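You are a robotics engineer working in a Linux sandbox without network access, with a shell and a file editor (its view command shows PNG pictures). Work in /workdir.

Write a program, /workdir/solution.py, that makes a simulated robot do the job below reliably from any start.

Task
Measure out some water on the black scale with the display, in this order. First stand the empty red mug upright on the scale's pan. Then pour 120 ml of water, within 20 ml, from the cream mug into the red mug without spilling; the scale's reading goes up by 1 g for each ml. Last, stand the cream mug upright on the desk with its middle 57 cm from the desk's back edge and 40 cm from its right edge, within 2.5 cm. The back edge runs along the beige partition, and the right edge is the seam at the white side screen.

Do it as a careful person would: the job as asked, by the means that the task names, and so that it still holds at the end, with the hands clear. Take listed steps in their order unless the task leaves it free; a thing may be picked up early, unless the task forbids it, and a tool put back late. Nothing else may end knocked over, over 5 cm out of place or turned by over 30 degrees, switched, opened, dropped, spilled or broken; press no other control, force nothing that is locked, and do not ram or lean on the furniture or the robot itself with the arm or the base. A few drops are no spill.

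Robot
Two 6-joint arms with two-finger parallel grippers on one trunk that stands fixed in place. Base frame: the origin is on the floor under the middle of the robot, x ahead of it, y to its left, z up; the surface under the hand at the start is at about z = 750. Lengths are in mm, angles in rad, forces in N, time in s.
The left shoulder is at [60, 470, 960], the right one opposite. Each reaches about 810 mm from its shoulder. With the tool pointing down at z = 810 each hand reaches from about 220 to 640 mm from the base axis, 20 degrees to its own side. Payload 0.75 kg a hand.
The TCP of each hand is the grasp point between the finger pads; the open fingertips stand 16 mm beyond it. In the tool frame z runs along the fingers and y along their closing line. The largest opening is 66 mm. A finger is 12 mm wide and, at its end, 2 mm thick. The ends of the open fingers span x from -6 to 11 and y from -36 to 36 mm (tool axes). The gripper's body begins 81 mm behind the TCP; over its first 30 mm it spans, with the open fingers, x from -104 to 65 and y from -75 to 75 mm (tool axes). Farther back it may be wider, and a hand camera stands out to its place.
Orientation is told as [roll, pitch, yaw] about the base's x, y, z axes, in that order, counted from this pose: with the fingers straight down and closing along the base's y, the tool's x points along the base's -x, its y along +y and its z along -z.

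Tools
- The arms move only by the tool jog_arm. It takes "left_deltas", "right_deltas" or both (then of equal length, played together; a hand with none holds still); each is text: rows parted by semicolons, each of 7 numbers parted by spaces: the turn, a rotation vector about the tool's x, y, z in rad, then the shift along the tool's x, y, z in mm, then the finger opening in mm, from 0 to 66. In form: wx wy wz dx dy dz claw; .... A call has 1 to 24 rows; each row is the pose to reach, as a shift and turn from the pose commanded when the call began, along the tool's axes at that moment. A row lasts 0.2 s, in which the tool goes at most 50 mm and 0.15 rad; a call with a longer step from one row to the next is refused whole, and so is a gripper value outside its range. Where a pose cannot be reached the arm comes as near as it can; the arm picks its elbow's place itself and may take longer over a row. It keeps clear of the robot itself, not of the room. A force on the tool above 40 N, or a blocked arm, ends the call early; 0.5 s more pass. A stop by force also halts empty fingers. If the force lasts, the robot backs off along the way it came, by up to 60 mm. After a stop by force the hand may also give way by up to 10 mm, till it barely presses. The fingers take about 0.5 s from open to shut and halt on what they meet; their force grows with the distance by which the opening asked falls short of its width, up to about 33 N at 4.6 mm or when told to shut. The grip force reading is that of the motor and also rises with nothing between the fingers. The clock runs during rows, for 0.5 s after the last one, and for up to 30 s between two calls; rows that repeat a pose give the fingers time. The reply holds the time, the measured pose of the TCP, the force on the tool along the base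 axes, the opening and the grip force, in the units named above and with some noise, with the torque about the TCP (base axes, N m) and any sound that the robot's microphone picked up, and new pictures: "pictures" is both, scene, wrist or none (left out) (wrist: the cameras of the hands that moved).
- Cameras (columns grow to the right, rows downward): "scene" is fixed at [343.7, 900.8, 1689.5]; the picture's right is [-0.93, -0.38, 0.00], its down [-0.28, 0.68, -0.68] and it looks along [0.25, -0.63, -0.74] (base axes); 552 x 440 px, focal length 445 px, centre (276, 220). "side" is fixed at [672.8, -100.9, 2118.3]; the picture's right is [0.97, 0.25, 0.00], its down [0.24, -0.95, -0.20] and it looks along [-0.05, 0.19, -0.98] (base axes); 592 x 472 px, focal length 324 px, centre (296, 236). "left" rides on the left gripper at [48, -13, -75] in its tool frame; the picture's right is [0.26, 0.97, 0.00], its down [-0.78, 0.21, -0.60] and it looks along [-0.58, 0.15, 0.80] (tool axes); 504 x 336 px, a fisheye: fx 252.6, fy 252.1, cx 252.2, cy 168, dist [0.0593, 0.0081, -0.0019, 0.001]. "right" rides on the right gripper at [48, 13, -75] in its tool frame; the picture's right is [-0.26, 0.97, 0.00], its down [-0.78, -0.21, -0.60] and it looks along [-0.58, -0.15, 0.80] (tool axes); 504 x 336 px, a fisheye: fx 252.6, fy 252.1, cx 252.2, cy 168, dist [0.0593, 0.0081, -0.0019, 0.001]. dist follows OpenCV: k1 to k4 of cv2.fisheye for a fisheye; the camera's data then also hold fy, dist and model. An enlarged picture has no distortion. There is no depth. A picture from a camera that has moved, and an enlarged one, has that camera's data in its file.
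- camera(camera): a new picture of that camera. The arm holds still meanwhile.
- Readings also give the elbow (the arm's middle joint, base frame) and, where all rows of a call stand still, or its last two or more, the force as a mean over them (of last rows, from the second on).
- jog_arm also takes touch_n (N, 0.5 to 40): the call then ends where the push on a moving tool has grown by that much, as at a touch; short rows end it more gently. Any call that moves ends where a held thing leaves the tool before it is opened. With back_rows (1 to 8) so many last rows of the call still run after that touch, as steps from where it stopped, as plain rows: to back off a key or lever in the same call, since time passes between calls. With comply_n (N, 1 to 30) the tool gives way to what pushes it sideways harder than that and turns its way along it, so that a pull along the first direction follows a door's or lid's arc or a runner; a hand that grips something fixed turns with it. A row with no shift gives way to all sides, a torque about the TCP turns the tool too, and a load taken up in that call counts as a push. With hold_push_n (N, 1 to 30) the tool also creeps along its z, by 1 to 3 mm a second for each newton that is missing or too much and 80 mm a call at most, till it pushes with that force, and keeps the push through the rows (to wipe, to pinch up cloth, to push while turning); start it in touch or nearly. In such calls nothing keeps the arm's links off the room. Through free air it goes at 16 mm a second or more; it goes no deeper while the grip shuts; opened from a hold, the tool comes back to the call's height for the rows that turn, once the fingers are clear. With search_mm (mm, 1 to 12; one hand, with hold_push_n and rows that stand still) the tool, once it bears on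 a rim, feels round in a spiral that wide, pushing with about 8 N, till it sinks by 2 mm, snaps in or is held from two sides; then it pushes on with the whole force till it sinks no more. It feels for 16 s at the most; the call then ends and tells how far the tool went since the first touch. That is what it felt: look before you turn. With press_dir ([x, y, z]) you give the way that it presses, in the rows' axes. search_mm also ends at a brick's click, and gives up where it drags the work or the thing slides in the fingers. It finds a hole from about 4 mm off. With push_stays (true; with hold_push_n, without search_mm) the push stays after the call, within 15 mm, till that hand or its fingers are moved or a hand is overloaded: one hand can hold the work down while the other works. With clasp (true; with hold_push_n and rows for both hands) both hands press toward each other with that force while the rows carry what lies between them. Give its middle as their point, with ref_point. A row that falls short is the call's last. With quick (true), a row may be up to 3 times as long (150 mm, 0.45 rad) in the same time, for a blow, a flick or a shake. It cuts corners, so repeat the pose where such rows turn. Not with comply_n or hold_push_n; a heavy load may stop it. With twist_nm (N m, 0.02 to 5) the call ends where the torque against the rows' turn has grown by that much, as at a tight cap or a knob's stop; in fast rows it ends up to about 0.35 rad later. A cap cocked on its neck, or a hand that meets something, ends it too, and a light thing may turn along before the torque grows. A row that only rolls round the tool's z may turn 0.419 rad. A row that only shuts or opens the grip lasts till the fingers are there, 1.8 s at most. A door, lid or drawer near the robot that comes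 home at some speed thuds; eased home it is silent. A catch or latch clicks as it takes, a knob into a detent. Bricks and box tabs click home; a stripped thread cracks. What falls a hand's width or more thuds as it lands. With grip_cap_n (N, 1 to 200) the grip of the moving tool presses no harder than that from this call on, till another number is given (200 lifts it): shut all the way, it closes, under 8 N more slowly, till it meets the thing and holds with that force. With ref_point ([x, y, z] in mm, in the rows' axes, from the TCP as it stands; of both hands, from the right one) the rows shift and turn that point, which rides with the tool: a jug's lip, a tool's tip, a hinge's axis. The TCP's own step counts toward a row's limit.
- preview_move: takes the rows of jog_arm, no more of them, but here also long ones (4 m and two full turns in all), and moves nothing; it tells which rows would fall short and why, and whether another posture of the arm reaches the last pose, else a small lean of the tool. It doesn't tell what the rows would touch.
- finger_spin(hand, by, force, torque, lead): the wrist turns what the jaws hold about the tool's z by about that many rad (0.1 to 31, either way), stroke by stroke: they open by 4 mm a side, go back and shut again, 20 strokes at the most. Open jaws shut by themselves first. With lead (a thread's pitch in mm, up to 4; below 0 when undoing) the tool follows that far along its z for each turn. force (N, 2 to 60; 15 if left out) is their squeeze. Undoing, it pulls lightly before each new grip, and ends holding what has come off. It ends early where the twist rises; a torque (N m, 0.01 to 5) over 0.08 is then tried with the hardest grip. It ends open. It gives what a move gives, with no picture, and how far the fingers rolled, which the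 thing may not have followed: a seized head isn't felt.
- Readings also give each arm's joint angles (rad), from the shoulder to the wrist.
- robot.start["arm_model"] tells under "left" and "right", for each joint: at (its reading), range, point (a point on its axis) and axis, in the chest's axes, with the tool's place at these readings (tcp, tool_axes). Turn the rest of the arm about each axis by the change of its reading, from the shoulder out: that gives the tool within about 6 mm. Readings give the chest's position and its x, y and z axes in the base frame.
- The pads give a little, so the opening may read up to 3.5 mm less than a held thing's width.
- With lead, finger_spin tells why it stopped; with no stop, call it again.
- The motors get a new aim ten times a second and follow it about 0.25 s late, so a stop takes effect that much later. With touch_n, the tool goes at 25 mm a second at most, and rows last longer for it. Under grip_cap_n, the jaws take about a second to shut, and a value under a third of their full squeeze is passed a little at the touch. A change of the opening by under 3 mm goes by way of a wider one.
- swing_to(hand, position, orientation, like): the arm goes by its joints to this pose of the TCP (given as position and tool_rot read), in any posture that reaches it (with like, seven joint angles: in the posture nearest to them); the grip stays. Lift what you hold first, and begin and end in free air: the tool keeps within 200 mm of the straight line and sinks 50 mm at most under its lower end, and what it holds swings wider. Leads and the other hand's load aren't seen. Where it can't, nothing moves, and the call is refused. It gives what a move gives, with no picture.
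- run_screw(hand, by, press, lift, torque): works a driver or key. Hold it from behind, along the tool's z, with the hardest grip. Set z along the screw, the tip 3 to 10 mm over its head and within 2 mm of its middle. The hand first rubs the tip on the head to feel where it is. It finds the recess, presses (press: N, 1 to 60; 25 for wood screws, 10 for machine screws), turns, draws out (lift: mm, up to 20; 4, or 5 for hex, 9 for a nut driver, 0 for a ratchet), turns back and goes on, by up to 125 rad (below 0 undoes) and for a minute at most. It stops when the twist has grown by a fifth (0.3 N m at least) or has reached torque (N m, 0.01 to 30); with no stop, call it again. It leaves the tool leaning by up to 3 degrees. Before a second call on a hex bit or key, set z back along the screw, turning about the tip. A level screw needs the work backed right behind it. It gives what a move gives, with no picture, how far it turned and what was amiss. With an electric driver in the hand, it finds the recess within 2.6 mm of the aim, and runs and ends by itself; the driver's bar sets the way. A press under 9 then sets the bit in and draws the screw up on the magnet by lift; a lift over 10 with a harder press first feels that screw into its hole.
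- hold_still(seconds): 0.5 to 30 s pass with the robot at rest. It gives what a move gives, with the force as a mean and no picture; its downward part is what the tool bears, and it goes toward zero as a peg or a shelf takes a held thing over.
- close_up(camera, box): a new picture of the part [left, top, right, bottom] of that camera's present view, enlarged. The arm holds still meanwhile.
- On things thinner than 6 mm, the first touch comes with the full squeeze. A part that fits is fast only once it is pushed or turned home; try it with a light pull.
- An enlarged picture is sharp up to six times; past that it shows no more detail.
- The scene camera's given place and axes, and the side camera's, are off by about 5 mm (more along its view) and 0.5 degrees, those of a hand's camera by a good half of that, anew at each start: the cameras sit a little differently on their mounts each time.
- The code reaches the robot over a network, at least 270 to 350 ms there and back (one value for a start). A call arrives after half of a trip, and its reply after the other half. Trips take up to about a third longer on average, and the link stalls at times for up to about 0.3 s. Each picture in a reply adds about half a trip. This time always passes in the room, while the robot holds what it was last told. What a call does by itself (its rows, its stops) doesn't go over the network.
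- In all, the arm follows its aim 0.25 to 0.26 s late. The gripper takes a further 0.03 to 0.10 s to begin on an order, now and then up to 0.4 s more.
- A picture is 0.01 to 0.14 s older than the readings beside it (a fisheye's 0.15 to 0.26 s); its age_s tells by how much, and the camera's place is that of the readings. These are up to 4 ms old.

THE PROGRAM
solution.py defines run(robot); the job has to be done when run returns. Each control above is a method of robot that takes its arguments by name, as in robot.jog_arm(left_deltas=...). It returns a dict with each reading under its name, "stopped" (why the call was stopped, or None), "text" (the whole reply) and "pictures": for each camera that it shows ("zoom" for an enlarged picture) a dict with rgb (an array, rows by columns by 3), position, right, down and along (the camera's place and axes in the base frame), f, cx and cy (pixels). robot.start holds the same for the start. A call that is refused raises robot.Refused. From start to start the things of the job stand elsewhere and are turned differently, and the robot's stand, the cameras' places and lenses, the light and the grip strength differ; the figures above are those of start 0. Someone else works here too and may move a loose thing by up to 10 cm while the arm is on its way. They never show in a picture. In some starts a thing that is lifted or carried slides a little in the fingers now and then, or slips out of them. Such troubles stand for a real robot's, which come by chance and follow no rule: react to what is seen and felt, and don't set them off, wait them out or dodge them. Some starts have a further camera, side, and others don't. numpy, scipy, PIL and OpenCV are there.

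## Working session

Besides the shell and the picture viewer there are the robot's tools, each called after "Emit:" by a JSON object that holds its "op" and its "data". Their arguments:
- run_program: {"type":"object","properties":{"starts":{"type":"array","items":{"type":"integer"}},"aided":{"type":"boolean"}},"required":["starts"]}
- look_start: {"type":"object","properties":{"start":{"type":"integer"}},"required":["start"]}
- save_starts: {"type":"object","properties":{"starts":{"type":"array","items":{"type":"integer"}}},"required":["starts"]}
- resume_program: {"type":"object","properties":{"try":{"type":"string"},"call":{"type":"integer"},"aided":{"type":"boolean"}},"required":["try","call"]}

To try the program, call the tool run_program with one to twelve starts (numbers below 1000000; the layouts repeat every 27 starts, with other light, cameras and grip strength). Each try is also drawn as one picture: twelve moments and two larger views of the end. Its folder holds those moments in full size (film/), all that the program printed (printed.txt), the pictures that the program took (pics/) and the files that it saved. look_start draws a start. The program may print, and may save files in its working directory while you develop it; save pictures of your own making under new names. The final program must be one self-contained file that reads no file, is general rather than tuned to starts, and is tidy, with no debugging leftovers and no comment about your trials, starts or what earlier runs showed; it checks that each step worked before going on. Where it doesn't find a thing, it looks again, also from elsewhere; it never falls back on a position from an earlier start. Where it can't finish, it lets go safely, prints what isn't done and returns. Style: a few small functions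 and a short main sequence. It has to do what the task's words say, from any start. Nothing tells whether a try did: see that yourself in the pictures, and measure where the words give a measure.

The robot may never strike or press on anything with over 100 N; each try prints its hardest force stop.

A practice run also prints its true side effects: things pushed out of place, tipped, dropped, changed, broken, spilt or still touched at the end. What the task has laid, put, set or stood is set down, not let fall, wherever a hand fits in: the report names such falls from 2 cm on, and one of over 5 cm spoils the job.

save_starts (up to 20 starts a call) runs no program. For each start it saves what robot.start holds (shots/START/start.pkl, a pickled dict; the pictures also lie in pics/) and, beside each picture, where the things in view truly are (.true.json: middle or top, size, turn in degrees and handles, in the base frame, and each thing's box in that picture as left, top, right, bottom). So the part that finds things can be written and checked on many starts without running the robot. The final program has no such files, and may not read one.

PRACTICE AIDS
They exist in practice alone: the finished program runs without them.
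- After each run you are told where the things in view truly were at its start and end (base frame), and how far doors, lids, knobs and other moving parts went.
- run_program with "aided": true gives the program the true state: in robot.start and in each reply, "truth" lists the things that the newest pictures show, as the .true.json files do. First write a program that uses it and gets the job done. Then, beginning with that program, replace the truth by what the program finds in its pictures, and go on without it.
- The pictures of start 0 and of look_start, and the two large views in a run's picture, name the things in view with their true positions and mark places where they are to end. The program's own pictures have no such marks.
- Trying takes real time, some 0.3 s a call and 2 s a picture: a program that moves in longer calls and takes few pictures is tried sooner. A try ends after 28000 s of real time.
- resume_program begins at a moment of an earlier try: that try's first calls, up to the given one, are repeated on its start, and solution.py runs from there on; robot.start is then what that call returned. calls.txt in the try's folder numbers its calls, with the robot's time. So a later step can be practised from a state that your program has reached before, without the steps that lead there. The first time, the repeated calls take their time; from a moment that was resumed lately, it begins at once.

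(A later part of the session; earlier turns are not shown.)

```bash
cd /workdir; ls; ls src dev runs; cat src/a_head.py src/b_vision.py
```

```text
dev
old
pics
runs
shots
solution.py
src
start0
tmp
dev:
base.py
cal.py
cal2.py
dbg.py
e1.py
e2.py
e3.py
e4.py
e5.py
e6.py
e7.py
e8.py
e9.py
fit.py
ls.py
mont.py
ortho.py
p.py
rec.py
t1.py
util.py
zs.py

runs:
003_start3
004_start4
005_start4
006_start4
007_start4
008_start4
009_start4
010_start4
011_start4
012_start4
013_start4
014_start4
015_start0
015_start14
015_start16
015_start20
015_start3
015_start4
015_start7
015_start9

src:
a_head.py
b_vision.py
c_arm.py
d_sight.py
"""Stand the red mug on the scale, pour 120 ml into it from the cream mug, and set the cream mug down at its mark.

Lengths are in mm, angles in rad, and places are in the robot's base frame.
"""
import contextlib
import copy
import itertools

import cv2
import numpy as np
from scipy.ndimage import gaussian_filter1d, maximum_filter1d
from scipy.spatial.transform import Rotation

AMOUNT, FROM_BACK, FROM_RIGHT = 120, 570.0, 400.0
DESK_Z, SCALE_Z = 750.0, 768.0
MUG_R, MUG_H, WALL_R, HANDLE_R = 39.0, 95.0, 37.0, 77.0
SCALE_HALF, DISPLAY_HALF = np.array([110.0, 85.0]), np.array([12.0, 30.0])
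PAN_AT, DISPLAY_AT = np.array([18.0, 0.0, 0.0]), np.array([-86.5, 0.0, 0.0])
SCREEN_LENGTH, SCREEN_H = 505.0, 200.0
PLATFORM_X, PLATFORM_Z = 165.0, 835.0
X, Y, Z = np.eye(3)
DOWN = np.diag([-1.0, 1.0, -1.0])
CUBE = np.array(list(itertools.product((-1.0, 1.0), repeat=3)))
DEG = np.pi / 180


class Failure(Exception):
    """The job cannot be finished."""


class Mishap(Failure):
    """Something went amiss that another try may mend."""


# ---------------------------------------------------------------- geometry

def norm(v):
    return np.linalg.norm(v, axis=-1)


def unit(v):
    return v / (norm(v)[..., None] + 1e-12)


def turn(vector):
    return Rotation.from_rotvec(vector).as_matrix()


def turn_of(matrix):
    return Rotation.from_matrix(matrix).as_rotvec()


def heading(angle):
    return np.stack([np.cos(angle), np.sin(angle), np.zeros_like(angle, float)], -1)


def azimuth(v):
    return np.arctan2(v[..., 1], v[..., 0])


def wrap(angle):
    return (angle + np.pi) % (2 * np.pi) - np.pi


def grid(*axes):
    return np.stack(np.meshgrid(*axes, indexing='ij'), -1).astype(float)


# ---------------------------------------------------------------- fitting models to pictures

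LIGHT, YELLOW, RED = range(3)
STEP, RIDGE = 1, 2


class Body:
    """A pose that pictures may correct; spread tells how far off it may be (three shifts, three turns)."""

    def __init__(self, p, R, spread):
        self.place(p, R, spread)

    def place(self, p, R, spread):
        self.p, self.R = np.array(p, float), np.array(R)
        self.guess, self.spread = (self.p, self.R), np.array(spread, float)

    def drift(self):
        return np.r_[self.p - self.guess[0], turn_of(self.R @ self.guess[1].T)]

    def at(self, local):
        return self.p + np.asarray(local) @ self.R.T


class View:
    """A picture as light, yellowness and redness. Its mount holds how the camera truly lies against its data."""

    def __init__(self, picture, white, mount):
        self.picture, self.mount = picture, mount
        r, g, b = cv2.split(picture['rgb'].astype(np.float32) / np.float32(white))
        self.channels = [cv2.GaussianBlur(c, (0, 0), 0.7) for c in ((r + g + b) / 3, g - b, r - g)]

    def eye(self):
        return self.mount.at(self.picture['position'] - self.mount.guess[0])

    def project(self, points):
        pic = self.picture
        q = (points - self.eye()) @ self.mount.R @ np.array([pic['right'], pic['down'], pic['along']]).T
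        if pic.get('model') == 'fisheye':
            off = np.hypot(q[..., 0], q[..., 1]) + 1e-9
            angle = np.minimum(np.arctan2(off, q[..., 2]), 1.5)
            scale = angle * np.polyval([*pic['dist'][::-1], 1], angle ** 2) / off
        else:
            scale = 1 / np.maximum(q[..., 2], 1e-3)
        return q[..., :2] * scale[..., None] * [pic['f'], pic.get('fy', pic['f'])] + [pic['cx'], pic['cy']]

    def sample(self, image, pixels):
        """Values of an image at these pixels; nan outside it."""
        flat = np.clip(pixels, -9, 9999).reshape(-1, pixels.shape[-2], 2).astype(np.float32)
        parts = [cv2.remap(image, flat[i:i + 30000], None, cv2.INTER_LINEAR, borderValue=np.nan)
                 for i in range(0, len(flat), 30000)]
        return np.concatenate(parts).reshape(pixels.shape[:-1])

    def read(self, channel, points):
        return self.sample(self.channels[channel], self.project(points))


def white_of(picture):
    """The colour of the plain bright surfaces in a whole picture."""
    pixels = picture['rgb'].reshape(-1, 3)[::7].astype(float)
    return np.median(pixels[pixels.min(1) >= np.percentile(pixels.min(1), 70)], axis=0)


def find_edge(view, points, tangents, inner, channel, kind, least, reach):
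    """Looks across a model curve for its step or ridge; gives the curve's normals, the hits and which are good."""
    pixels = view.project(points)
    along = unit(view.project(points + tangents) - pixels)
    normals = along[:, ::-1] * [1, -1]
    normals *= np.sign(np.sum(normals * (pixels - view.project(inner)), -1, keepdims=True))
    per_mm = view.picture['f'] / norm(points - view.eye()).mean()
    reach = max(reach * per_mm, 2.5)
    width = max(1.0, reach / 12, (0.4 if kind == STEP else 1.0) * per_mm)
    count = int(2 * reach / width) + 8
    offsets = np.arange(-count, count + 1) * width / 2
    profile = view.sample(view.channels[abs(channel)], pixels[:, None] + offsets[:, None] * normals[:, None])
    response = -gaussian_filter1d(profile, 2, order=kind, truncate=3) * (5 if kind == STEP else 12) * np.sign(least)
    response = np.nan_to_num(response)
    favoured = np.minimum(response, 6 * abs(least)) + 0.1 * response
    best = np.argmax((favoured * np.exp(-(offsets / reach) ** 2))[:, 7:-7], axis=1) + 7
    rows = np.arange(len(points))
    for _ in range(3):
        best = np.clip(best + np.sign(response[rows, best + 1] - response[rows, best - 1]).astype(int)
                       * (np.maximum(response[rows, best + 1], response[rows, best - 1]) > response[rows, best]),
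                       1, 2 * count - 1)
    before, peak, after = (response[rows, best + k] for k in (-1, 0, 1))
    shift = offsets[best] + np.clip((before - after) / (before + after - 2 * peak - 1e-9), -1, 1) * width / 4
    good = (peak > abs(least)) & (before > 0) & (after > 0)
    return normals, pixels + shift[:, None] * normals, good, per_mm


def adjust(pairs, bodies, covariance, reaches=(14, 10, 7, 5, 3.5, 2.5, 2.5)):
    """Moves the bodies, things or camera mounts, till the outline of each pair's thing lies on its view's edges.

    Gives the share of each outline that found its edge, and the bodies' covariance after the fit.
    """
    slot = {body: slice(6 * i, 6 * i + 6) for i, body in enumerate(bodies)}
    stiffness = np.linalg.inv(covariance)
    for reach in reaches:
        rows, misses, noises, owners = [], [], [], []
        totals = np.zeros(len(pairs))
        for i, (thing, view) in enumerate(pairs):
            for points, tangents, inner, *look in thing.curves(view.eye()):
                normals, hits, good, per_mm = find_edge(view, points, tangents, inner, *look, reach)
                totals[i] += len(points)
                points, normals, hits = points[good], normals[good], hits[good]
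                pixels = view.project(points)
                slope = np.stack([np.sum((view.project(points + e) - pixels) * normals, -1) for e in (X, Y, Z)], -1)
                row = np.zeros((len(points), len(stiffness)))
                for body, sign in ((thing, 1), (view.mount, -1)):
                    if body in slot:
                        row[:, slot[body]] = sign * np.c_[slope, np.cross(points - body.p, slope)]
                rows.append(row / per_mm)
                misses.append(np.sum((hits - pixels) * normals, -1) / per_mm)
                noises.append(np.full(len(points), 0.6 + 0.5 / per_mm))
                owners.append(np.full(len(points), i))
        rows, misses, noises, owners = map(np.concatenate, (rows, misses, noises, owners))
        pull = stiffness @ np.concatenate([body.drift() for body in bodies])
        change = np.zeros(len(stiffness))
        for slack in (1.0, 0.6, 0.4, 0.25, 0.25):
            rest = misses - rows @ change
            weights = 1 / (1 + (rest / (slack * reach + noises / 2)) ** 2) ** 2 / (2.5 * noises) ** 2
            information = (rows.T * weights) @ rows + stiffness
            change = np.linalg.solve(information, (rows.T * weights) @ misses - pull)
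        for body in bodies:
            body.p, body.R = body.p + change[slot[body]][:3], turn(change[slot[body]][3:]) @ body.R
    close = np.abs(misses - rows @ change) < noises
    return np.bincount(owners[close], minlength=len(pairs)) / totals, np.linalg.inv(information)


def fitted(thing, p, R, view):
    """A copy of a thing, fitted to one picture from this pose on, with the share of its outline that was found."""
    trial = copy.copy(thing)
    trial.place(p, R, thing.spread)
    trial.share = adjust([(trial, view)], [trial], np.diag(trial.spread ** 2))[0][0]
    return trial


def aim(view, things, widest):
    """Turns a camera, whose data may be far off, to where the things' outlines show the most contrast."""
    turns = turn(grid(*[np.linspace(-widest, widest, 15)] * 3).reshape(-1, 3))
    eye, scores = view.eye(), 0
    for thing in things:
        for points, tangents, inner, channel, kind, least in thing.curves(eye):
            if kind == STEP:
                rays = unit(points - eye)[::2]
                across = unit(np.cross(points - eye, tangents))[::2]
                across *= 0.115 * widest * np.sign(np.sum(across * (points - inner)[::2], -1, keepdims=True))
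                inside, outside = (view.read(channel, eye + 300 * (rays + k * across) @ turns) for k in (-1, 1))
                scores = scores + np.nan_to_num(np.clip((inside - outside) / (2 * least), -1, 1)).sum(1)
    scores = scores - 6 * norm(turn_of(turns)) / widest
    view.mount.R = turns[np.argmax(scores)] @ view.mount.R


def peaks(scores, places, count, apart):
    """Indices of the best scores, no two of them at nearby places."""
    scores, found = scores.copy(), []
    for _ in range(count):
        found.append(int(np.argmax(scores)))
        scores[norm(places - places[found[-1]]) < apart] = -np.inf
    return found


# ---------------------------------------------------------------- the things

STANDING = [80, 80, 0.3, 0.002, 0.002, 0.002]
LYING = [80, 80, 0.3, 0.002, 0.002, 0.5]
HELD = [8, 8, 8, 0.12, 0.12, 0.12]
EXACT = [0.3, 0.3, 0.3, 0.0003, 0.0003, 0.0003]


class Mug(Body):
    """Its place is the middle of its foot; its z runs up its axis and its x towards the handle."""

    def __init__(self, name):
        super().__init__(Z * DESK_Z, np.eye(3), STANDING)
        self.name, self.holder, self.hold = name, None, None

    def note_hold(self, arm):
        """Notes how it now lies in an arm's hand."""
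        p, R = arm.pose()
        self.holder, self.hold = arm, (R.T @ (self.p - p), R.T @ self.R)

    def ride(self):
        p, R = self.holder.pose()
        self.place(p + R @ self.hold[0], R @ self.hold[1], HELD)

    def tint(self, view):
        """How much each pixel looks like this mug's glaze, from 0 to 1."""
        light, yellow, red = view.channels
        if self.name == 'red':
            return np.clip((red - 0.08) / 0.15, 0, 1) * (yellow < 0.3 * red + 0.05)
        return np.clip((yellow - 0.04) / 0.08, 0, 1) * (red < 0.6 * yellow + 0.03) * (light > 0.45)

    def curves(self, eye):
        local = (eye - self.p) @ self.R
        facing, half = azimuth(local), np.arccos(min(MUG_R / norm(local[:2]), 0.99))
        near = facing + np.linspace(-half, half, 22)[1:-1]
        far = facing + np.linspace(half, 2 * np.pi - half, 26)[1:-1]
        glaze = (RED, STEP, 0.08) if self.name == 'red' else (YELLOW, STEP, 0.04)
        middle, top = self.at(Z * MUG_H / 2), self.at(Z * MUG_H)

        def arc(angles, radius, height):
            return self.at(radius * heading(angles) + height * Z), heading(angles + np.pi / 2) @ self.R.T

        sides = MUG_R * heading(facing + np.array([[half], [-half]])) + np.linspace(10, MUG_H - 6, 12)[:, None] * Z
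        found = [(self.at(sides.reshape(-1, 3)), self.R[:, 2], middle, *glaze),
                 (*arc(near if local[2] > 0 else far, MUG_R - 1, 1.0), middle, *glaze)]
        if local[2] < MUG_H + 0.1 * norm(local):
            return found + [(*arc(near, MUG_R - 0.5, MUG_H - 0.5), middle, *glaze)]
        if self.name == 'red':
            return found + [(*arc(near, WALL_R, MUG_H), top, RED, STEP, -0.08),
                            (*arc(far, WALL_R - 0.8, MUG_H - 0.5), top, LIGHT, RIDGE, 0.04)]
        return found + [(*arc(np.r_[near, far], WALL_R, MUG_H - 0.5), top, LIGHT, RIDGE, 0.03),
                        (*arc(far[::2], MUG_R - 0.5, MUG_H - 0.5), middle, *glaze)]

    def candidates(self, view, feet):
        """The few of these places at which an upright mug best explains the picture's colours."""
        towards = view.eye() - feet
        facing = azimuth(towards)[:, None]
        half = np.arccos(np.minimum(MUG_R / norm(towards[:, :2]), 0.99))[:, None]
        spots = [(a, 0) for a in (-0.7, -0.35, 0, 0.35, 0.7)] + [(a, h) for a in (-1, 1) for h in (0.2, 0.5, 0.8)]
        spots += [(a, 1) for a in ((-0.6, -0.3, 0, 0.3, 0.6) if self.name == 'red' else (-1.7, -1.35, 1.35, 1.7, 2))]
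        angles, heights = np.array(spots).T
        outwards = heading(facing + half * angles)
        rim = feet[:, None] + MUG_R * outwards + heights[:, None] * MUG_H * Z
        across = outwards + np.outer((heights == 1) * 1.0 - (heights == 0), Z)
        if self.name == 'red':
            across[:, heights == 1] -= 2 * outwards[:, heights == 1]
        tint = self.tint(view).astype(np.float32)
        inside, outside = (view.sample(tint, view.project(rim + k * across)) for k in (-5, 5))
        scores = np.nan_to_num(inside - outside).mean(1)
        return [(foot, np.eye(3)) for foot in feet[peaks(scores, feet, 3, 30)]]

    def find_handle(self, views):
        """Turns the mug about its axis to where the pictures show its handle, or at least leave room for it."""
        angles = np.arange(72) * 5 * DEG
        bow = np.array([(50, 84), (58, 83), (66, 77), (71, 66), (70, 54), (64, 41), (55, 30), (48, 24)])
        points = self.at(heading(angles)[:, None] * bow[:, :1] + bow[:, 1:] * Z)
        body = self.at((heading(angles)[:, None] * (MUG_R + 2) + np.outer([0, MUG_H], Z)).reshape(-1, 3))
        scores = np.zeros(len(angles))
        for view in views:
            telling = np.ones(view.channels[0].shape, np.uint8)
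            hull = cv2.convexHull(np.clip(view.project(body), -5000, 5000).round().astype(np.int32))
            cv2.fillConvexPoly(telling, hull, 0)
            tint = self.tint(view)
            evidence = np.where(tint > 0, 1.5 * tint - 0.5, -0.5 * (view.channels[LIGHT] > 0.5)) * telling
            scores += np.nan_to_num(view.sample(evidence.astype(np.float32), view.project(points))).mean(1)
        scores = gaussian_filter1d(scores, 1, mode='wrap')
        self.place(self.p, self.R @ turn(Z * angles[np.argmax(scores)]), self.spread)
        return scores.max() - scores[np.abs(wrap(angles - angles[np.argmax(scores)])) > 50 * DEG].max()


def rectangle(half, margin, count):
    """Points on a rectangle's sides, short of its corners, with their tangents and outward directions."""
    spread = np.linspace(-1, 1, count)[:, None]
    sides = [(sign * half[i] * out + spread * (half[1 - i] - margin) * along, along, sign * out)
             for i, (out, along) in enumerate(((X, Y), (Y, X))) for sign in (-1, 1)]
    return [np.concatenate([np.broadcast_to(side[k], (count, 3)) for side in sides]) for k in range(3)]


class Scale(Body):
    """Its place is the middle of its top; its x runs from the display towards the pan."""
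    name = 'scale'

    def __init__(self):
        super().__init__(Z * SCALE_Z, np.eye(3), LYING)

    def curves(self, eye):
        points, tangents, outwards = rectangle(SCALE_HALF, 22, 16)
        points = points - 3.0 * Z * (np.sum((eye - self.at(points)) @ self.R * outwards, -1) > 0)[:, None]
        pane, pane_tangents, _ = rectangle(DISPLAY_HALF, 3, 8)
        return [(self.at(points), tangents @ self.R.T, self.p, LIGHT, STEP, -0.12),
                (self.at(pane + DISPLAY_AT), pane_tangents @ self.R.T, self.at(DISPLAY_AT), LIGHT, STEP, 0.15)]

    def candidates(self, view, places):
        """The few places and turns at which a dark slab with a pale green display best explains the picture."""
        light, _, red = view.channels
        green = (np.clip(-red / 0.08, 0, 1) * np.clip((light - 0.5) / 0.2, 0, 1)).astype(np.float32)
        around = 10 * heading(np.arange(6) * 60 * DEG)
        scores = np.nan_to_num(view.sample(green, view.project(places[:, None] + around))).mean(1)
        displays = places[peaks(scores, places, 40, 12)]
        turns = turn(np.arange(72)[:, None] * 5 * DEG * Z)
        rim, _, outwards = rectangle(SCALE_HALF, 22, 5)
        pane, _, pane_outwards = rectangle(DISPLAY_HALF, 5, 3)
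        pale = np.r_[rim + 8 * outwards - DISPLAY_AT, pane - 4 * pane_outwards]
        dark = np.r_[rim - 6 * outwards - DISPLAY_AT, pane + 5 * pane_outwards]
        pale, dark = (view.read(LIGHT, displays[:, None, None] + spots @ turns.transpose(0, 2, 1)) for spots in (pale, dark))
        scores = np.nan_to_num(np.clip(pale - dark, -0.4, 0.4)).mean(-1)
        best = peaks(scores.max(1), displays, 3, 30)
        return [(displays[i] - turns[scores[i].argmax()] @ DISPLAY_AT, turns[scores[i].argmax()]) for i in best]


    def covers(self, points):
        return np.all(np.abs((points - self.p) @ self.R)[..., :2] < SCALE_HALF, axis=-1)


class Desk(Body):
    """Its place is its back right corner; its x runs towards the back and its y to the left."""
    name = 'desk'

    def __init__(self):
        super().__init__(Z * DESK_Z, np.eye(3), EXACT)

    def curves(self, eye):
        back = [np.outer(np.linspace(y, y + 180, 10), Y) for y in range(100, 900, 200)]
        seam = np.outer(np.linspace(-SCREEN_LENGTH - 15, -SCREEN_LENGTH - 215, 30), X)
        return [(self.at(seam), self.R[:, 0], self.at(seam + 20 * Y), LIGHT, RIDGE, -0.02)] + [
            (self.at(part), self.R[:, 1], self.at(part - 20 * X), YELLOW, STEP, -0.06) for part in back]

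    def find_back(self, views, scale):
        """Puts the back edge where grey turns to beige along a line; gives how clearly it does."""
        turns = turn((azimuth(scale.R[:, 0]) + np.arange(-40, 41) * DEG)[:, None] * Z)
        spots = grid(np.arange(150, 900, 4), np.arange(-450, 451, 30), [DESK_Z - SCALE_Z])
        points = scale.p + np.einsum('aij,bcj->abci', turns, spots)
        scores = 0
        for view in views:
            beige = np.clip(np.minimum(view.read(RED, points) / 0.06, view.read(YELLOW, points) / 0.1), 0, 1)
            grey = (beige < 0.4) & (view.read(LIGHT, points) > 0.45)
            scores = scores + np.nan_to_num(beige[:, 6:] * beige[:, 4:-2] * grey[:, :-6] * grey[:, 1:-5]).sum(-1)
        angle, step = np.unravel_index(np.argmax(gaussian_filter1d(scores, 1)), scores.shape)
        self.place(points[angle, step + 3, 15], turns[angle], EXACT)
        return scores.max()

    def find_seam(self, views):
        """Slides the corner along the back edge to the thin dark line before the screen; gives how clear it is."""
        offsets = np.arange(-1000, -150, 1.5)

        def ridges(depths, height, width):
            light = np.array([view.read(LIGHT, self.at(grid(depths, offsets, [height]))[:, :, 0]) for view in views])
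            sides = np.stack([np.roll(light, k, -1) for k in (-width, width)])
            return np.nan_to_num(sides.min(0) - light) * (sides.min(0) > 0.5), np.nan_to_num(light - sides.max(0))

        dark = ridges(np.arange(-SCREEN_LENGTH - 215, -SCREEN_LENGTH - 15, 8), 0, 4)[0]
        bright = ridges(np.arange(-SCREEN_LENGTH + 60, -60, 16), SCREEN_H, 12)[1]
        seam = maximum_filter1d(np.clip(dark / 0.04, 0, 1), 3).mean(1).sum(0)
        top = maximum_filter1d(np.clip(bright / 0.08, 0, 1), 15).mean(1).sum(0)
        scores = gaussian_filter1d(seam, 1) * top
        best = np.argmax(scores)
        self.place(self.at(offsets[best] * Y), self.R, EXACT)
        return scores[best] / (0.1 + scores[np.abs(offsets - offsets[best]) > 25].max())
```

```bash
cd /workdir; cat src/c_arm.py src/d_sight.py
```

```text
# ---------------------------------------------------------------- the arms

MIRROR = {'left': np.array([-1, 1, 1, -1, 1, -1]), 'right': np.ones(6)}
SHOULDER = {'left': np.array([60.0, 470.0, 960.0]), 'right': np.array([60.0, -470.0, 960.0])}
UPPER_ARM, KINK, FOREARM, WRIST = 305.9, 0.1965, 300.0, 199.8
LOWEST = np.array([-3.05, -1.81, 0.03, -3.05, -1.83, -3.05])
HIGHEST = np.array([3.05, 1.22, 3.10, 3.05, 2.19, 3.05])
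SAG_OWN, SAG_LOAD = np.array([0, 0.028, 0.012, 0, 0, 0]), np.array([0, 0.12, 0.046, 0, 0, 0])
FRICTION = np.array([0.003, 0.012, 0.0055, 0.0045, 0.004, 0.004])
ROW_TIME, WIDE, CLEAR_Z = 0.2, 66.0, 1020.0


def spin(axis, angle):
    c, s = np.cos(angle), np.sin(angle)
    return np.array([[c, 0, s], [0, 1, 0], [-s, 0, c]] if axis is Y else [[c, -s, 0], [s, c, 0], [0, 0, 1]])


def chain(side, joints):
    """The shoulder, elbow, wrist and TCP, and the tool's axes, at these joint angles."""
    q = joints * MIRROR[side]
    forearm = spin(Z, q[0]) @ spin(Y, q[1] + q[2])
    R = forearm @ spin(Z, q[3]) @ spin(Y, q[4]) @ spin(Z, q[5])
    links = [SHOULDER[side], UPPER_ARM * (spin(Z, q[0]) @ spin(Y, q[1] + KINK))[:, 2], FOREARM * forearm[:, 2], WRIST * R[:, 2]]
    return np.cumsum(links, axis=0), R


def forward(side, joints):
    points, R = chain(side, joints)
    return points[-1], R


def inverse(side, p, R):
    """The joint angles for a tool pose, elbow up and wrist bent down; None if it is out of reach."""
    wrist = p - WRIST * R[:, 2] - SHOULDER[side]
    cosine = (wrist @ wrist - UPPER_ARM ** 2 - FOREARM ** 2) / (2 * UPPER_ARM * FOREARM)
    if abs(cosine) > 1:
        return None
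    bend, waist = np.arccos(cosine), azimuth(wrist)
    lift = np.arctan2(norm(wrist[:2]), wrist[2]) - np.arctan2(FOREARM * np.sin(bend), UPPER_ARM + FOREARM * cosine) - KINK
    M = (spin(Z, waist) @ spin(Y, lift + bend + KINK)).T @ R
    return MIRROR[side] * [waist, lift, bend + KINK, azimuth(M[:, 2]), np.arccos(M[2, 2]), np.arctan2(M[2, 1], -M[2, 0])]


def tool(facing, lean=0.0):
    """Tool axes with the camera looking towards this azimuth and the fingers leaning that way from straight down."""
    return spin(Z, facing) @ spin(Y, -lean) @ DOWN


def between(start, end, share):
    return start[0] + share * (end[0] - start[0]), turn(share * turn_of(end[1] @ start[1].T)) @ start[1]


def eased(seconds):
    count = max(1, int(np.ceil(seconds / ROW_TIME)))
    return (1 - np.cos(np.pi * np.arange(1, count + 1) / count)) / 2


def strain(side, p, R):
    """How awkward a tool pose is: 0 for an easy one, infinite for one beyond the joints or near a dead point."""
    joints = inverse(side, p, R)
    if joints is None:
        return np.inf
    margins = np.r_[np.minimum(joints - LOWEST, HIGHEST - joints) - 0.15, joints[2] - 0.85, joints[4] - 0.3]
    return np.inf if margins.min() < 0 else np.sum(np.clip(1 - margins / 0.5, 0, 1) ** 2 * [1, 1, 1, 1, 1, 1, 3, 1])


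class Arm:
    """One arm. Poses are true ones: its joints' offsets, sag and friction are made up for here."""

    def __init__(self, robot, side):
        self.robot, self.side = robot, side
        self.offsets, self.bias = np.zeros(6), np.zeros(6)
        self.opening, self.load = WIDE, 0.0
        self.note(robot.start)
        self.take_bearings()

    def note(self, reply):
        self.joints = np.delete(reply[self.side + '_joint angles'], 2)
        self.gap = reply[self.side + '_opening']

    def pose(self):
        return forward(self.side, self.joints + self.offsets)

    def sag(self, joints):
        """How far gravity bends each joint from its command."""
        points = chain(self.side, joints)[0]
        out = heading(joints[0] * MIRROR[self.side][0]) / 1000
        levers = np.zeros((6, 3))
        levers[1], levers[2] = (points[1:] - points[0]) @ out, (points[1:] - points[1]) @ out
        return SAG_OWN * (levers @ [0.8, 1.0, 0.45]) + SAG_LOAD * self.load * levers[:, 2]

    def take_bearings(self):
        """Commands the pose that the arm has, since rows count from the commanded one."""
        self.command = self.joints - self.sag(self.joints)
        p, R = forward(self.side, self.command)
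        with contextlib.suppress(self.robot.Refused):
            self.note(self.robot.swing_to(hand=self.side, position=p.tolist(), like=np.insert(self.command, 2, 0).tolist(),
                                          orientation=Rotation.from_matrix(R @ DOWN).as_euler('xyz').tolist()))

    def jog(self, commands):
        """Plays joint commands as rows."""
        poses = [forward(self.side, self.command)]
        for command in commands:
            start, end = poses[-1], forward(self.side, command)
            count = int(max(norm(end[0] - start[0]) / 49, norm(turn_of(end[1] @ start[1].T)) / 0.148)) + 1
            poses += [between(start, end, k / count) for k in range(1, count + 1)]
        for first in range(0, len(poses) - 1, 24):
            p0, R0 = poses[first]
            rows = [[*turn_of(R0.T @ R), *(R0.T @ (p - p0)), self.opening] for p, R in poses[first + 1:first + 25]]
            text = '; '.join(' '.join(f'{value:.5f}' for value in row) for row in rows)
            reply = self.robot.jog_arm(**{self.side + '_deltas': text})
            self.note(reply)
            if reply['stopped']:
                self.take_bearings()
                raise Mishap(f'the {self.side} arm was stopped: {reply["stopped"]}')
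        self.command = commands[-1]

    def follow(self, path, rest=2, learn=0.5):
        """Goes along true joint angles, one set a row, leading each joint by its friction and easing off at the end."""
        path = np.array(path) - self.offsets
        lead, commands = np.zeros(6), []
        for joints, step in zip(path, np.diff([self.joints, *path], axis=0)):
            lead, sag = np.clip(lead + step / 0.003, -1, 1), self.sag(joints)
            still = joints - sag - self.bias
            commands.append(still + lead * (FRICTION + 0.21 * np.abs(sag)))
        self.jog(commands + [commands[-1]] * rest + [still])
        self.bias = self.bias + learn * np.clip(self.joints - path[-1], -0.03, 0.03) * np.abs(lead)

    def solve(self, poses):
        path = [inverse(self.side, *pose) for pose in poses]
        if any(joints is None for joints in path) or np.abs(np.diff([self.joints, *path], axis=0)).max() > 1:
            raise Mishap(f'the {self.side} hand cannot reach {poses[-1][0].round()}')
        return path

    def move(self, p, R, speed=120.0, learn=0.5):
        """Goes in a straight line, at this mean speed; a radian counts as 250 mm."""
        start = self.pose()
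        length = max(norm(p - start[0]), 250 * norm(turn_of(R @ start[1].T)))
        self.follow(self.solve([between(start, (p, R), share) for share in eased(length / speed + 0.3)]), learn=learn)

    def settle(self, p, R, speed=120.0):
        """Goes to a pose and corrects what the arm falls short of it."""
        for _ in range(3):
            self.move(p, R, speed)
            now = self.pose()
            if norm(now[0] - p) < 3 and norm(turn_of(now[1] @ R.T)) < 0.02:
                return

    def travel(self, p, R):
        """Takes the empty hand to a pose by its joints, by way of a height that clears all things."""
        def raised(p, R):
            poses = [(p + rise * Z, R) for rise in np.arange(max(CLEAR_Z - p[2], 0), -20, -20).clip(0)]
            return next((pose for pose in poses if strain(self.side, *pose) < np.inf), (p, R))

        if self.pose()[0][2] < CLEAR_Z - 20:
            self.move(*raised(*self.pose()), speed=150)
        start, end = self.joints + self.offsets, inverse(self.side, *raised(p, R))
        seconds = np.max(np.abs(end - start) / [0.35, 0.35, 0.4, 0.6, 0.5, 0.5]) + 0.5
        self.follow([start + (end - start) * share for share in eased(seconds)])
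        if norm(self.pose()[0] - p) > 15:
            self.move(p, R)

    def park(self):
        self.travel(SHOULDER[self.side] + [190, 0, 140], tool(0))

    def grip(self, opening):
        self.opening = opening
        self.jog([self.command] * 4)

    def vantages(self, target, facing, nearest, height):
        """Easy poses, nearest first, from which the hand's camera looks this way at a point."""
        for back in np.arange(nearest, 700, 25):
            p = (target - back * heading(facing)) * [1, 1, 0] + height * Z
            R = tool(facing, np.arctan2(back, height - target[2]) - 14 * DEG)
            if strain(self.side, p, R) < 1.5 and p[0] > PLATFORM_X + 30:
                yield p, R


# ---------------------------------------------------------------- looking

PART = {'scene': slice(0, 6), 'side': slice(6, 12), 'left': slice(12, 18), 'right': slice(18, 24),
        'left joints': slice(24, 30), 'right joints': slice(30, 36), 'desk': slice(36, 42)}
FIXED_ERROR, HAND_ERROR = [6, 6, 8, 0.009, 0.009, 0.009], [3, 3, 3, 0.005, 0.005, 0.005]
JOINT_ERROR, DESK_ERROR = [0.04, 0.02, 0.04, 0.08, 0.04, 0.07], [20, 20, 0.1, 1e-4, 1e-4, 0.03]
POSTURE_ERROR = [1.0, 1.0, 1.0, 0.003, 0.003, 0.003]


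class Sight:
    """Finds the things; learns from each look how far the cameras, the arms' joints and the desk are off."""

    def __init__(self, robot, arms):
        self.robot, self.arms = robot, {arm.side: arm for arm in arms}
        self.fixed = [camera for camera in ('scene', 'side') if camera in robot.start['pictures']]
        self.errors = np.zeros(42)
        self.covariance = np.diag(np.ravel([FIXED_ERROR] * 2 + [HAND_ERROR] * 2 + [JOINT_ERROR] * 2 + [DESK_ERROR]) ** 2)
        for arm in arms:
            arm.offsets = self.errors[PART[arm.side + ' joints']]
        self.scale, self.red, self.cream, self.desk = Scale(), Mug('red'), Mug('cream'), Desk()
        self.things, self.known, self.seen, self.whole, self.white = [self.scale, self.red, self.cream], [], {}, {}, {}

    def linked(self, body, pose_at, spread):
        """Gives a body the pose that the errors imply, and notes how it depends on them."""
        body.place(*pose_at(self.errors), spread)
        moved = [pose_at(self.errors + step) for step in 1e-4 * np.eye(42)]
        body.links = np.array([np.r_[p - body.p, turn_of(R @ body.R.T)] for p, R in moved]).T / 1e-4
        return body

    def view(self, camera, picture):
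        def pose_at(errors):
            shift, twist = errors[PART[camera]].reshape(2, 3)
            if camera in self.fixed:
                return picture['position'] + shift, turn(twist)
            p0, R0 = forward(camera, joints)
            p, R = forward(camera, joints + errors[PART[camera + ' joints']])
            return p + R @ (R0.T @ (picture['position'] - p0) + shift), R @ turn(twist) @ R0.T

        joints = self.arms[camera].joints if camera in self.arms else None
        mount = self.linked(Body(Z, np.eye(3), EXACT), pose_at, EXACT if camera in self.fixed else POSTURE_ERROR)
        view = View(picture, self.white.setdefault(camera, white_of(picture)), mount)
        view.camera = camera
        return view

    def take(self, camera, around=None):
        """A new view; with points given, an enlarged one that shows them, if the camera can."""
        if camera in self.arms:
            self.arms[camera].note(self.robot.hold_still(seconds=0.5))
        if around is None:
            self.whole[camera] = self.robot.camera(camera=camera)['pictures'][camera]
            return self.view(camera, self.whole[camera])
        pixels = self.view(camera, self.whole[camera]).project(around)
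        size = np.array(self.whole[camera]['rgb'].shape[1::-1])
        low, high = pixels.min(0).clip(0, size - 40), pixels.max(0).clip(40, size)
        box = [int(value) for value in (*low, *np.maximum(high, low + 40))]
        return self.view(camera, self.robot.close_up(camera=camera, box=box)['pictures']['zoom'])

    def track(self, thing, views):
        """Finds a thing where it was or elsewhere on the desk; gives the views that agree on it."""
        places = grid(np.arange(140, 860, 6), np.arange(-520, 680, 6), [DESK_Z]).reshape(-1, 3)
        if thing is self.scale or self.scale in self.known:
            places[:, 2] += (SCALE_Z - DESK_Z) * (thing is self.scale or self.scale.covers(places))
        finds = []
        for view in views:
            trials = [fitted(thing, thing.p, thing.R, view)] if thing in self.known else []
            if not any(trial.share > 0.6 for trial in trials) and thing not in self.held():
                trials += [fitted(thing, *pose, view) for pose in thing.candidates(view, places)]
            finds += [(trial, view) for trial in trials if trial.share > 0.3]

        def backing(find):
            return {view: trial.share for trial, view in sorted(finds, key=lambda other: other[0].share)
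                    if norm(trial.p - find[0].p) < 20}

        best = max(finds, key=lambda find: sum(backing(find).values()) + 0.1 * find[0].share, default=None)
        if best is None or sum(backing(best).values()) < 0.5:
            return []
        thing.place(best[0].p, best[0].R, thing.spread)
        self.known = list(dict.fromkeys([*self.known, thing]))
        return list(backing(best))

    def held(self):
        return [mug for mug in (self.red, self.cream) if mug.holder]

    def learn(self, pairs):
        """Fits things and cameras together, and takes over what that tells about the errors."""
        bodies = list(dict.fromkeys(body for thing, view in pairs for body in (thing, view.mount)))
        links = np.concatenate([getattr(body, 'links', np.zeros((6, 42))) for body in bodies])
        before = links @ self.covariance @ links.T + np.diag(np.concatenate([body.spread for body in bodies]) ** 2)
        shares, after = adjust(pairs, bodies, before)
        gain = self.covariance @ links.T @ np.linalg.inv(before)
        change = gain @ np.concatenate([body.drift() for body in bodies])
        self.errors += change
        self.covariance += np.diag((0.05 * change) ** 2) - gain @ (before - after) @ gain.T
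        return shares

    def look(self, *arms, first=False):
        """Finds all things anew with the fixed cameras and these arms' ones; at first, these need aiming."""
        for mug in self.held():
            mug.ride()
        around = None if first else np.concatenate([thing.p + 160 * CUBE for thing in self.things])
        views = [self.take(camera, around) for camera in self.fixed] + [self.take(arm.side) for arm in arms]
        for view in views[1:] if first and self.known else []:
            aim(view, self.known, (2.5 if view.camera in self.fixed else 11) * DEG)
            adjust([(thing, view) for thing in self.known], [view.mount], np.diag([10, 10, 10, 0.1, 0.1, 0.1]) ** 2)
        self.seen = {thing: self.track(thing, views if self.known or not first else views[:1]) for thing in self.things}
        pairs = [(thing, view) for thing in self.things for view in self.seen[thing]]
        if pairs:
            self.learn(pairs)
        for mug in (self.red, self.cream):
            if mug.holder:
                mug.note_hold(mug.holder)
            elif self.seen[mug]:
                mug.find_handle(self.seen[mug])
        return views
```

```bash
cd /workdir; cat dev/rec.py dev/e9.py dev/t1.py dev/util.py dev/mont.py
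```

```text
# ---- development only: records the replies
import pickle as _pickle, zlib as _zlib
np.set_printoptions(precision=1, suppress=True, linewidth=220)
class Recorder:
    def __init__(self, robot, drop_side=False):
        self.robot, self.Refused, self.log = robot, robot.Refused, []
        self.start = dict(robot.start)
        if drop_side: self.start['pictures'] = {k: v for k, v in robot.start['pictures'].items() if k != 'side'}
        self.log.append(('start', {}, self.start)); self.truth = {}; self.t = 0
    def __getattr__(self, name):
        def call(**kw):
            try: r = getattr(self.robot, name)(**kw)
            except self.Refused as e:
                self.log.append((name, kw, str(e))); print('   REFUSED', name, e); raise
            self.log.append((name, kw, r)); self.t = r.get('t', self.t)
            if r.get('stopped') or r.get('sound'): print('   STOP/SOUND', len(self.log) - 1, r.get('stopped'), r.get('sound'))
            return r
        return call
    def save(self):
        _pickle.dump(self.log, open('log.pkl', 'wb'))
def run(robot):
    robot = Recorder(robot)
    try:
        left, right = Arm(robot, 'left'), Arm(robot, 'right')
        for arm in (left, right): arm.park()
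        sight = Sight(robot, (left, right))
        sight.look(first=True)
        print([(t.name, t.p) for t in sight.known])
        middle = np.mean([t.p for t in sight.known], 0) + 40 * Z
        depth = azimuth(sight.scale.R[:, 0])
        for arm in (right, left):
            u = azimuth(middle - SHOULDER[arm.side])
            spots = [(middle, u + 0.4, 100, 1080), (middle, u - 0.4, 280, 1040)]
            spots += [(sight.scale.at([500, -150, 0]), depth, 350, 1120)] if arm is left else [(sight.scale.at([-50, -570, 0]), depth, 100, 1100)]
            for target, facing, nearest, height in spots:
                pose = next((pose for k in (0, 0.2, -0.2, 0.4, -0.4, 0.6, -0.6) for pose in arm.vantages(target, facing + k, nearest, height)), None)
                if pose is None: print('no vantage'); continue
                arm.travel(*pose)
                print(arm.side, pose[0], 'err', arm.pose()[0] - pose[0], turn_of(arm.pose()[1] @ pose[1].T) / DEG, 'bias', arm.bias * 1000)
                sight.look(arm, first=True)
                print('  ', {t.name: [v.camera for v in sight.seen[t]] for t in sight.things}, arm.offsets / DEG)
            arm.park()
    finally:
        robot.save()
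import sys,time; sys.path.insert(0,'/workdir/dev')
exec(open('/workdir/src/a_head.py').read()+open('/workdir/src/b_vision.py').read())
from ls import things
import pickle
from util import draw
from mont import mont
np.set_printoptions(precision=2,suppress=True,linewidth=200)
def truth(s):
    th=things(s); d=[t for t in th if t['name']=='spare desk'][0]; p=[t for t in th if t['name']=='post scale pan'][0]
    m=sorted([t for t in th if t['name']=='mug'],key=lambda t:t['yaw']==d['yaw'])
    out={}
    for n,t in zip(('red','cream'),m):
        c=np.array(t['centre'])-19*heading(t['yaw']*DEG); c[2]=750; out[n]=(c,t['yaw']*DEG)
    a=(p['yaw']+90)*DEG; out['scale']=(np.array(p['top'])-18*heading(a),a)
    a=(d['yaw']+90)*DEG; out['desk']=(np.array(d['top'])+390*heading(a)+610*heading(a-np.pi/2),a)
    return out
def overlay(v,ths):
    im=v.picture['rgb'][:,:,::-1].copy()
    for t in ths:
        for c in t.curves(v.eye()): draw(im,v.project(c[0]))
    return im
if __name__=='__main__':
  for s in range(34):
    st=pickle.load(open(f'/workdir/shots/{s}/start.pkl','rb')); T=truth(s)
    for cam in sys.argv[1:]:
        pic=st['pictures'][cam]; t0=time.time()
        v=View(pic,white_of(pic),Body(pic['position'],np.eye(3),np.array(FIXED_CAMERA)*0.001))
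        out=f'{s:2d} {cam} '
        for th in (Mug('red'),Mug('cream'),Scale()):
            pl=grid(np.arange(140,820,6),np.arange(-480,640,6),[th.p[2]]).reshape(-1,3)
            res=[]
            for c in th.candidates(v,pl):
                th.place(*(c if th.name=='scale' else (c,np.eye(3))),th.spread)
                sh=adjust([v],[th])[0,0]; res.append((sh,th.p,th.R))
            b=max(res,key=lambda r:r[0]); th.place(b[1],b[2],th.spread)
            m=th.find_handle([v]) if th.name!='scale' else 0
            out+=f"| {th.name} {np.array([r[0] for r in res])} {(th.p-T[th.name][0])[:2].round().astype(int)} {wrap(azimuth(th.R[:,0])-T[th.name][1])/DEG:.0f} {m:.2f} "
        print(out,f'{time.time()-t0:.1f}')
import json,cv2,numpy as np,pickle,glob
def load(path):
    d=json.load(open(path[:-4]+'.json'))
    p={k:(np.array(v) if isinstance(v,list) else v) for k,v in d.items()}
    p['rgb']=cv2.imread(path)[:,:,::-1].copy(); return p
def draw(im,uv,col=(0,255,0)):
    for u in np.reshape(uv,(-1,2)):
        if np.all(np.abs(u)<1e4): cv2.circle(im,(int(round(u[0])),int(round(u[1]))),1,col,-1)
import sys,cv2,numpy as np,glob,os
def mont(files,out,cols=3,w=560,h=440,gain=1.0):
    ims=[]
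    for f in files:
        im=cv2.imread(f) if isinstance(f,str) else f
        s=min(w/im.shape[1],h/im.shape[0]); im=cv2.resize(im,None,fx=s,fy=s,interpolation=cv2.INTER_AREA if s<1 else cv2.INTER_CUBIC)
        if gain!=1: im=(255*(im/255.)**(1/gain)).astype(np.uint8)
        c=np.zeros((h,w,3),np.uint8); c[:im.shape[0],:im.shape[1]]=im[:h,:w]
        if isinstance(f,str): cv2.putText(c,os.path.basename(f)[:-4],(4,16),0,0.5,(0,255,255),1)
        ims.append(c)
    while len(ims)%cols: ims.append(np.zeros((h,w,3),np.uint8))
    cv2.imwrite(out,np.vstack([np.hstack(ims[i:i+cols]) for i in range(0,len(ims),cols)]))
if __name__=='__main__':
    d=sys.argv[1]; cols=int(sys.argv[2]); w=int(sys.argv[3])
    fs=[]
    for a in sys.argv[4:]: fs+=sorted(glob.glob(f'{d}/pics/{a}*.png'))
    mont(fs,'/workdir/tmp/m.png',cols,w,int(w*0.78),1.3)
```

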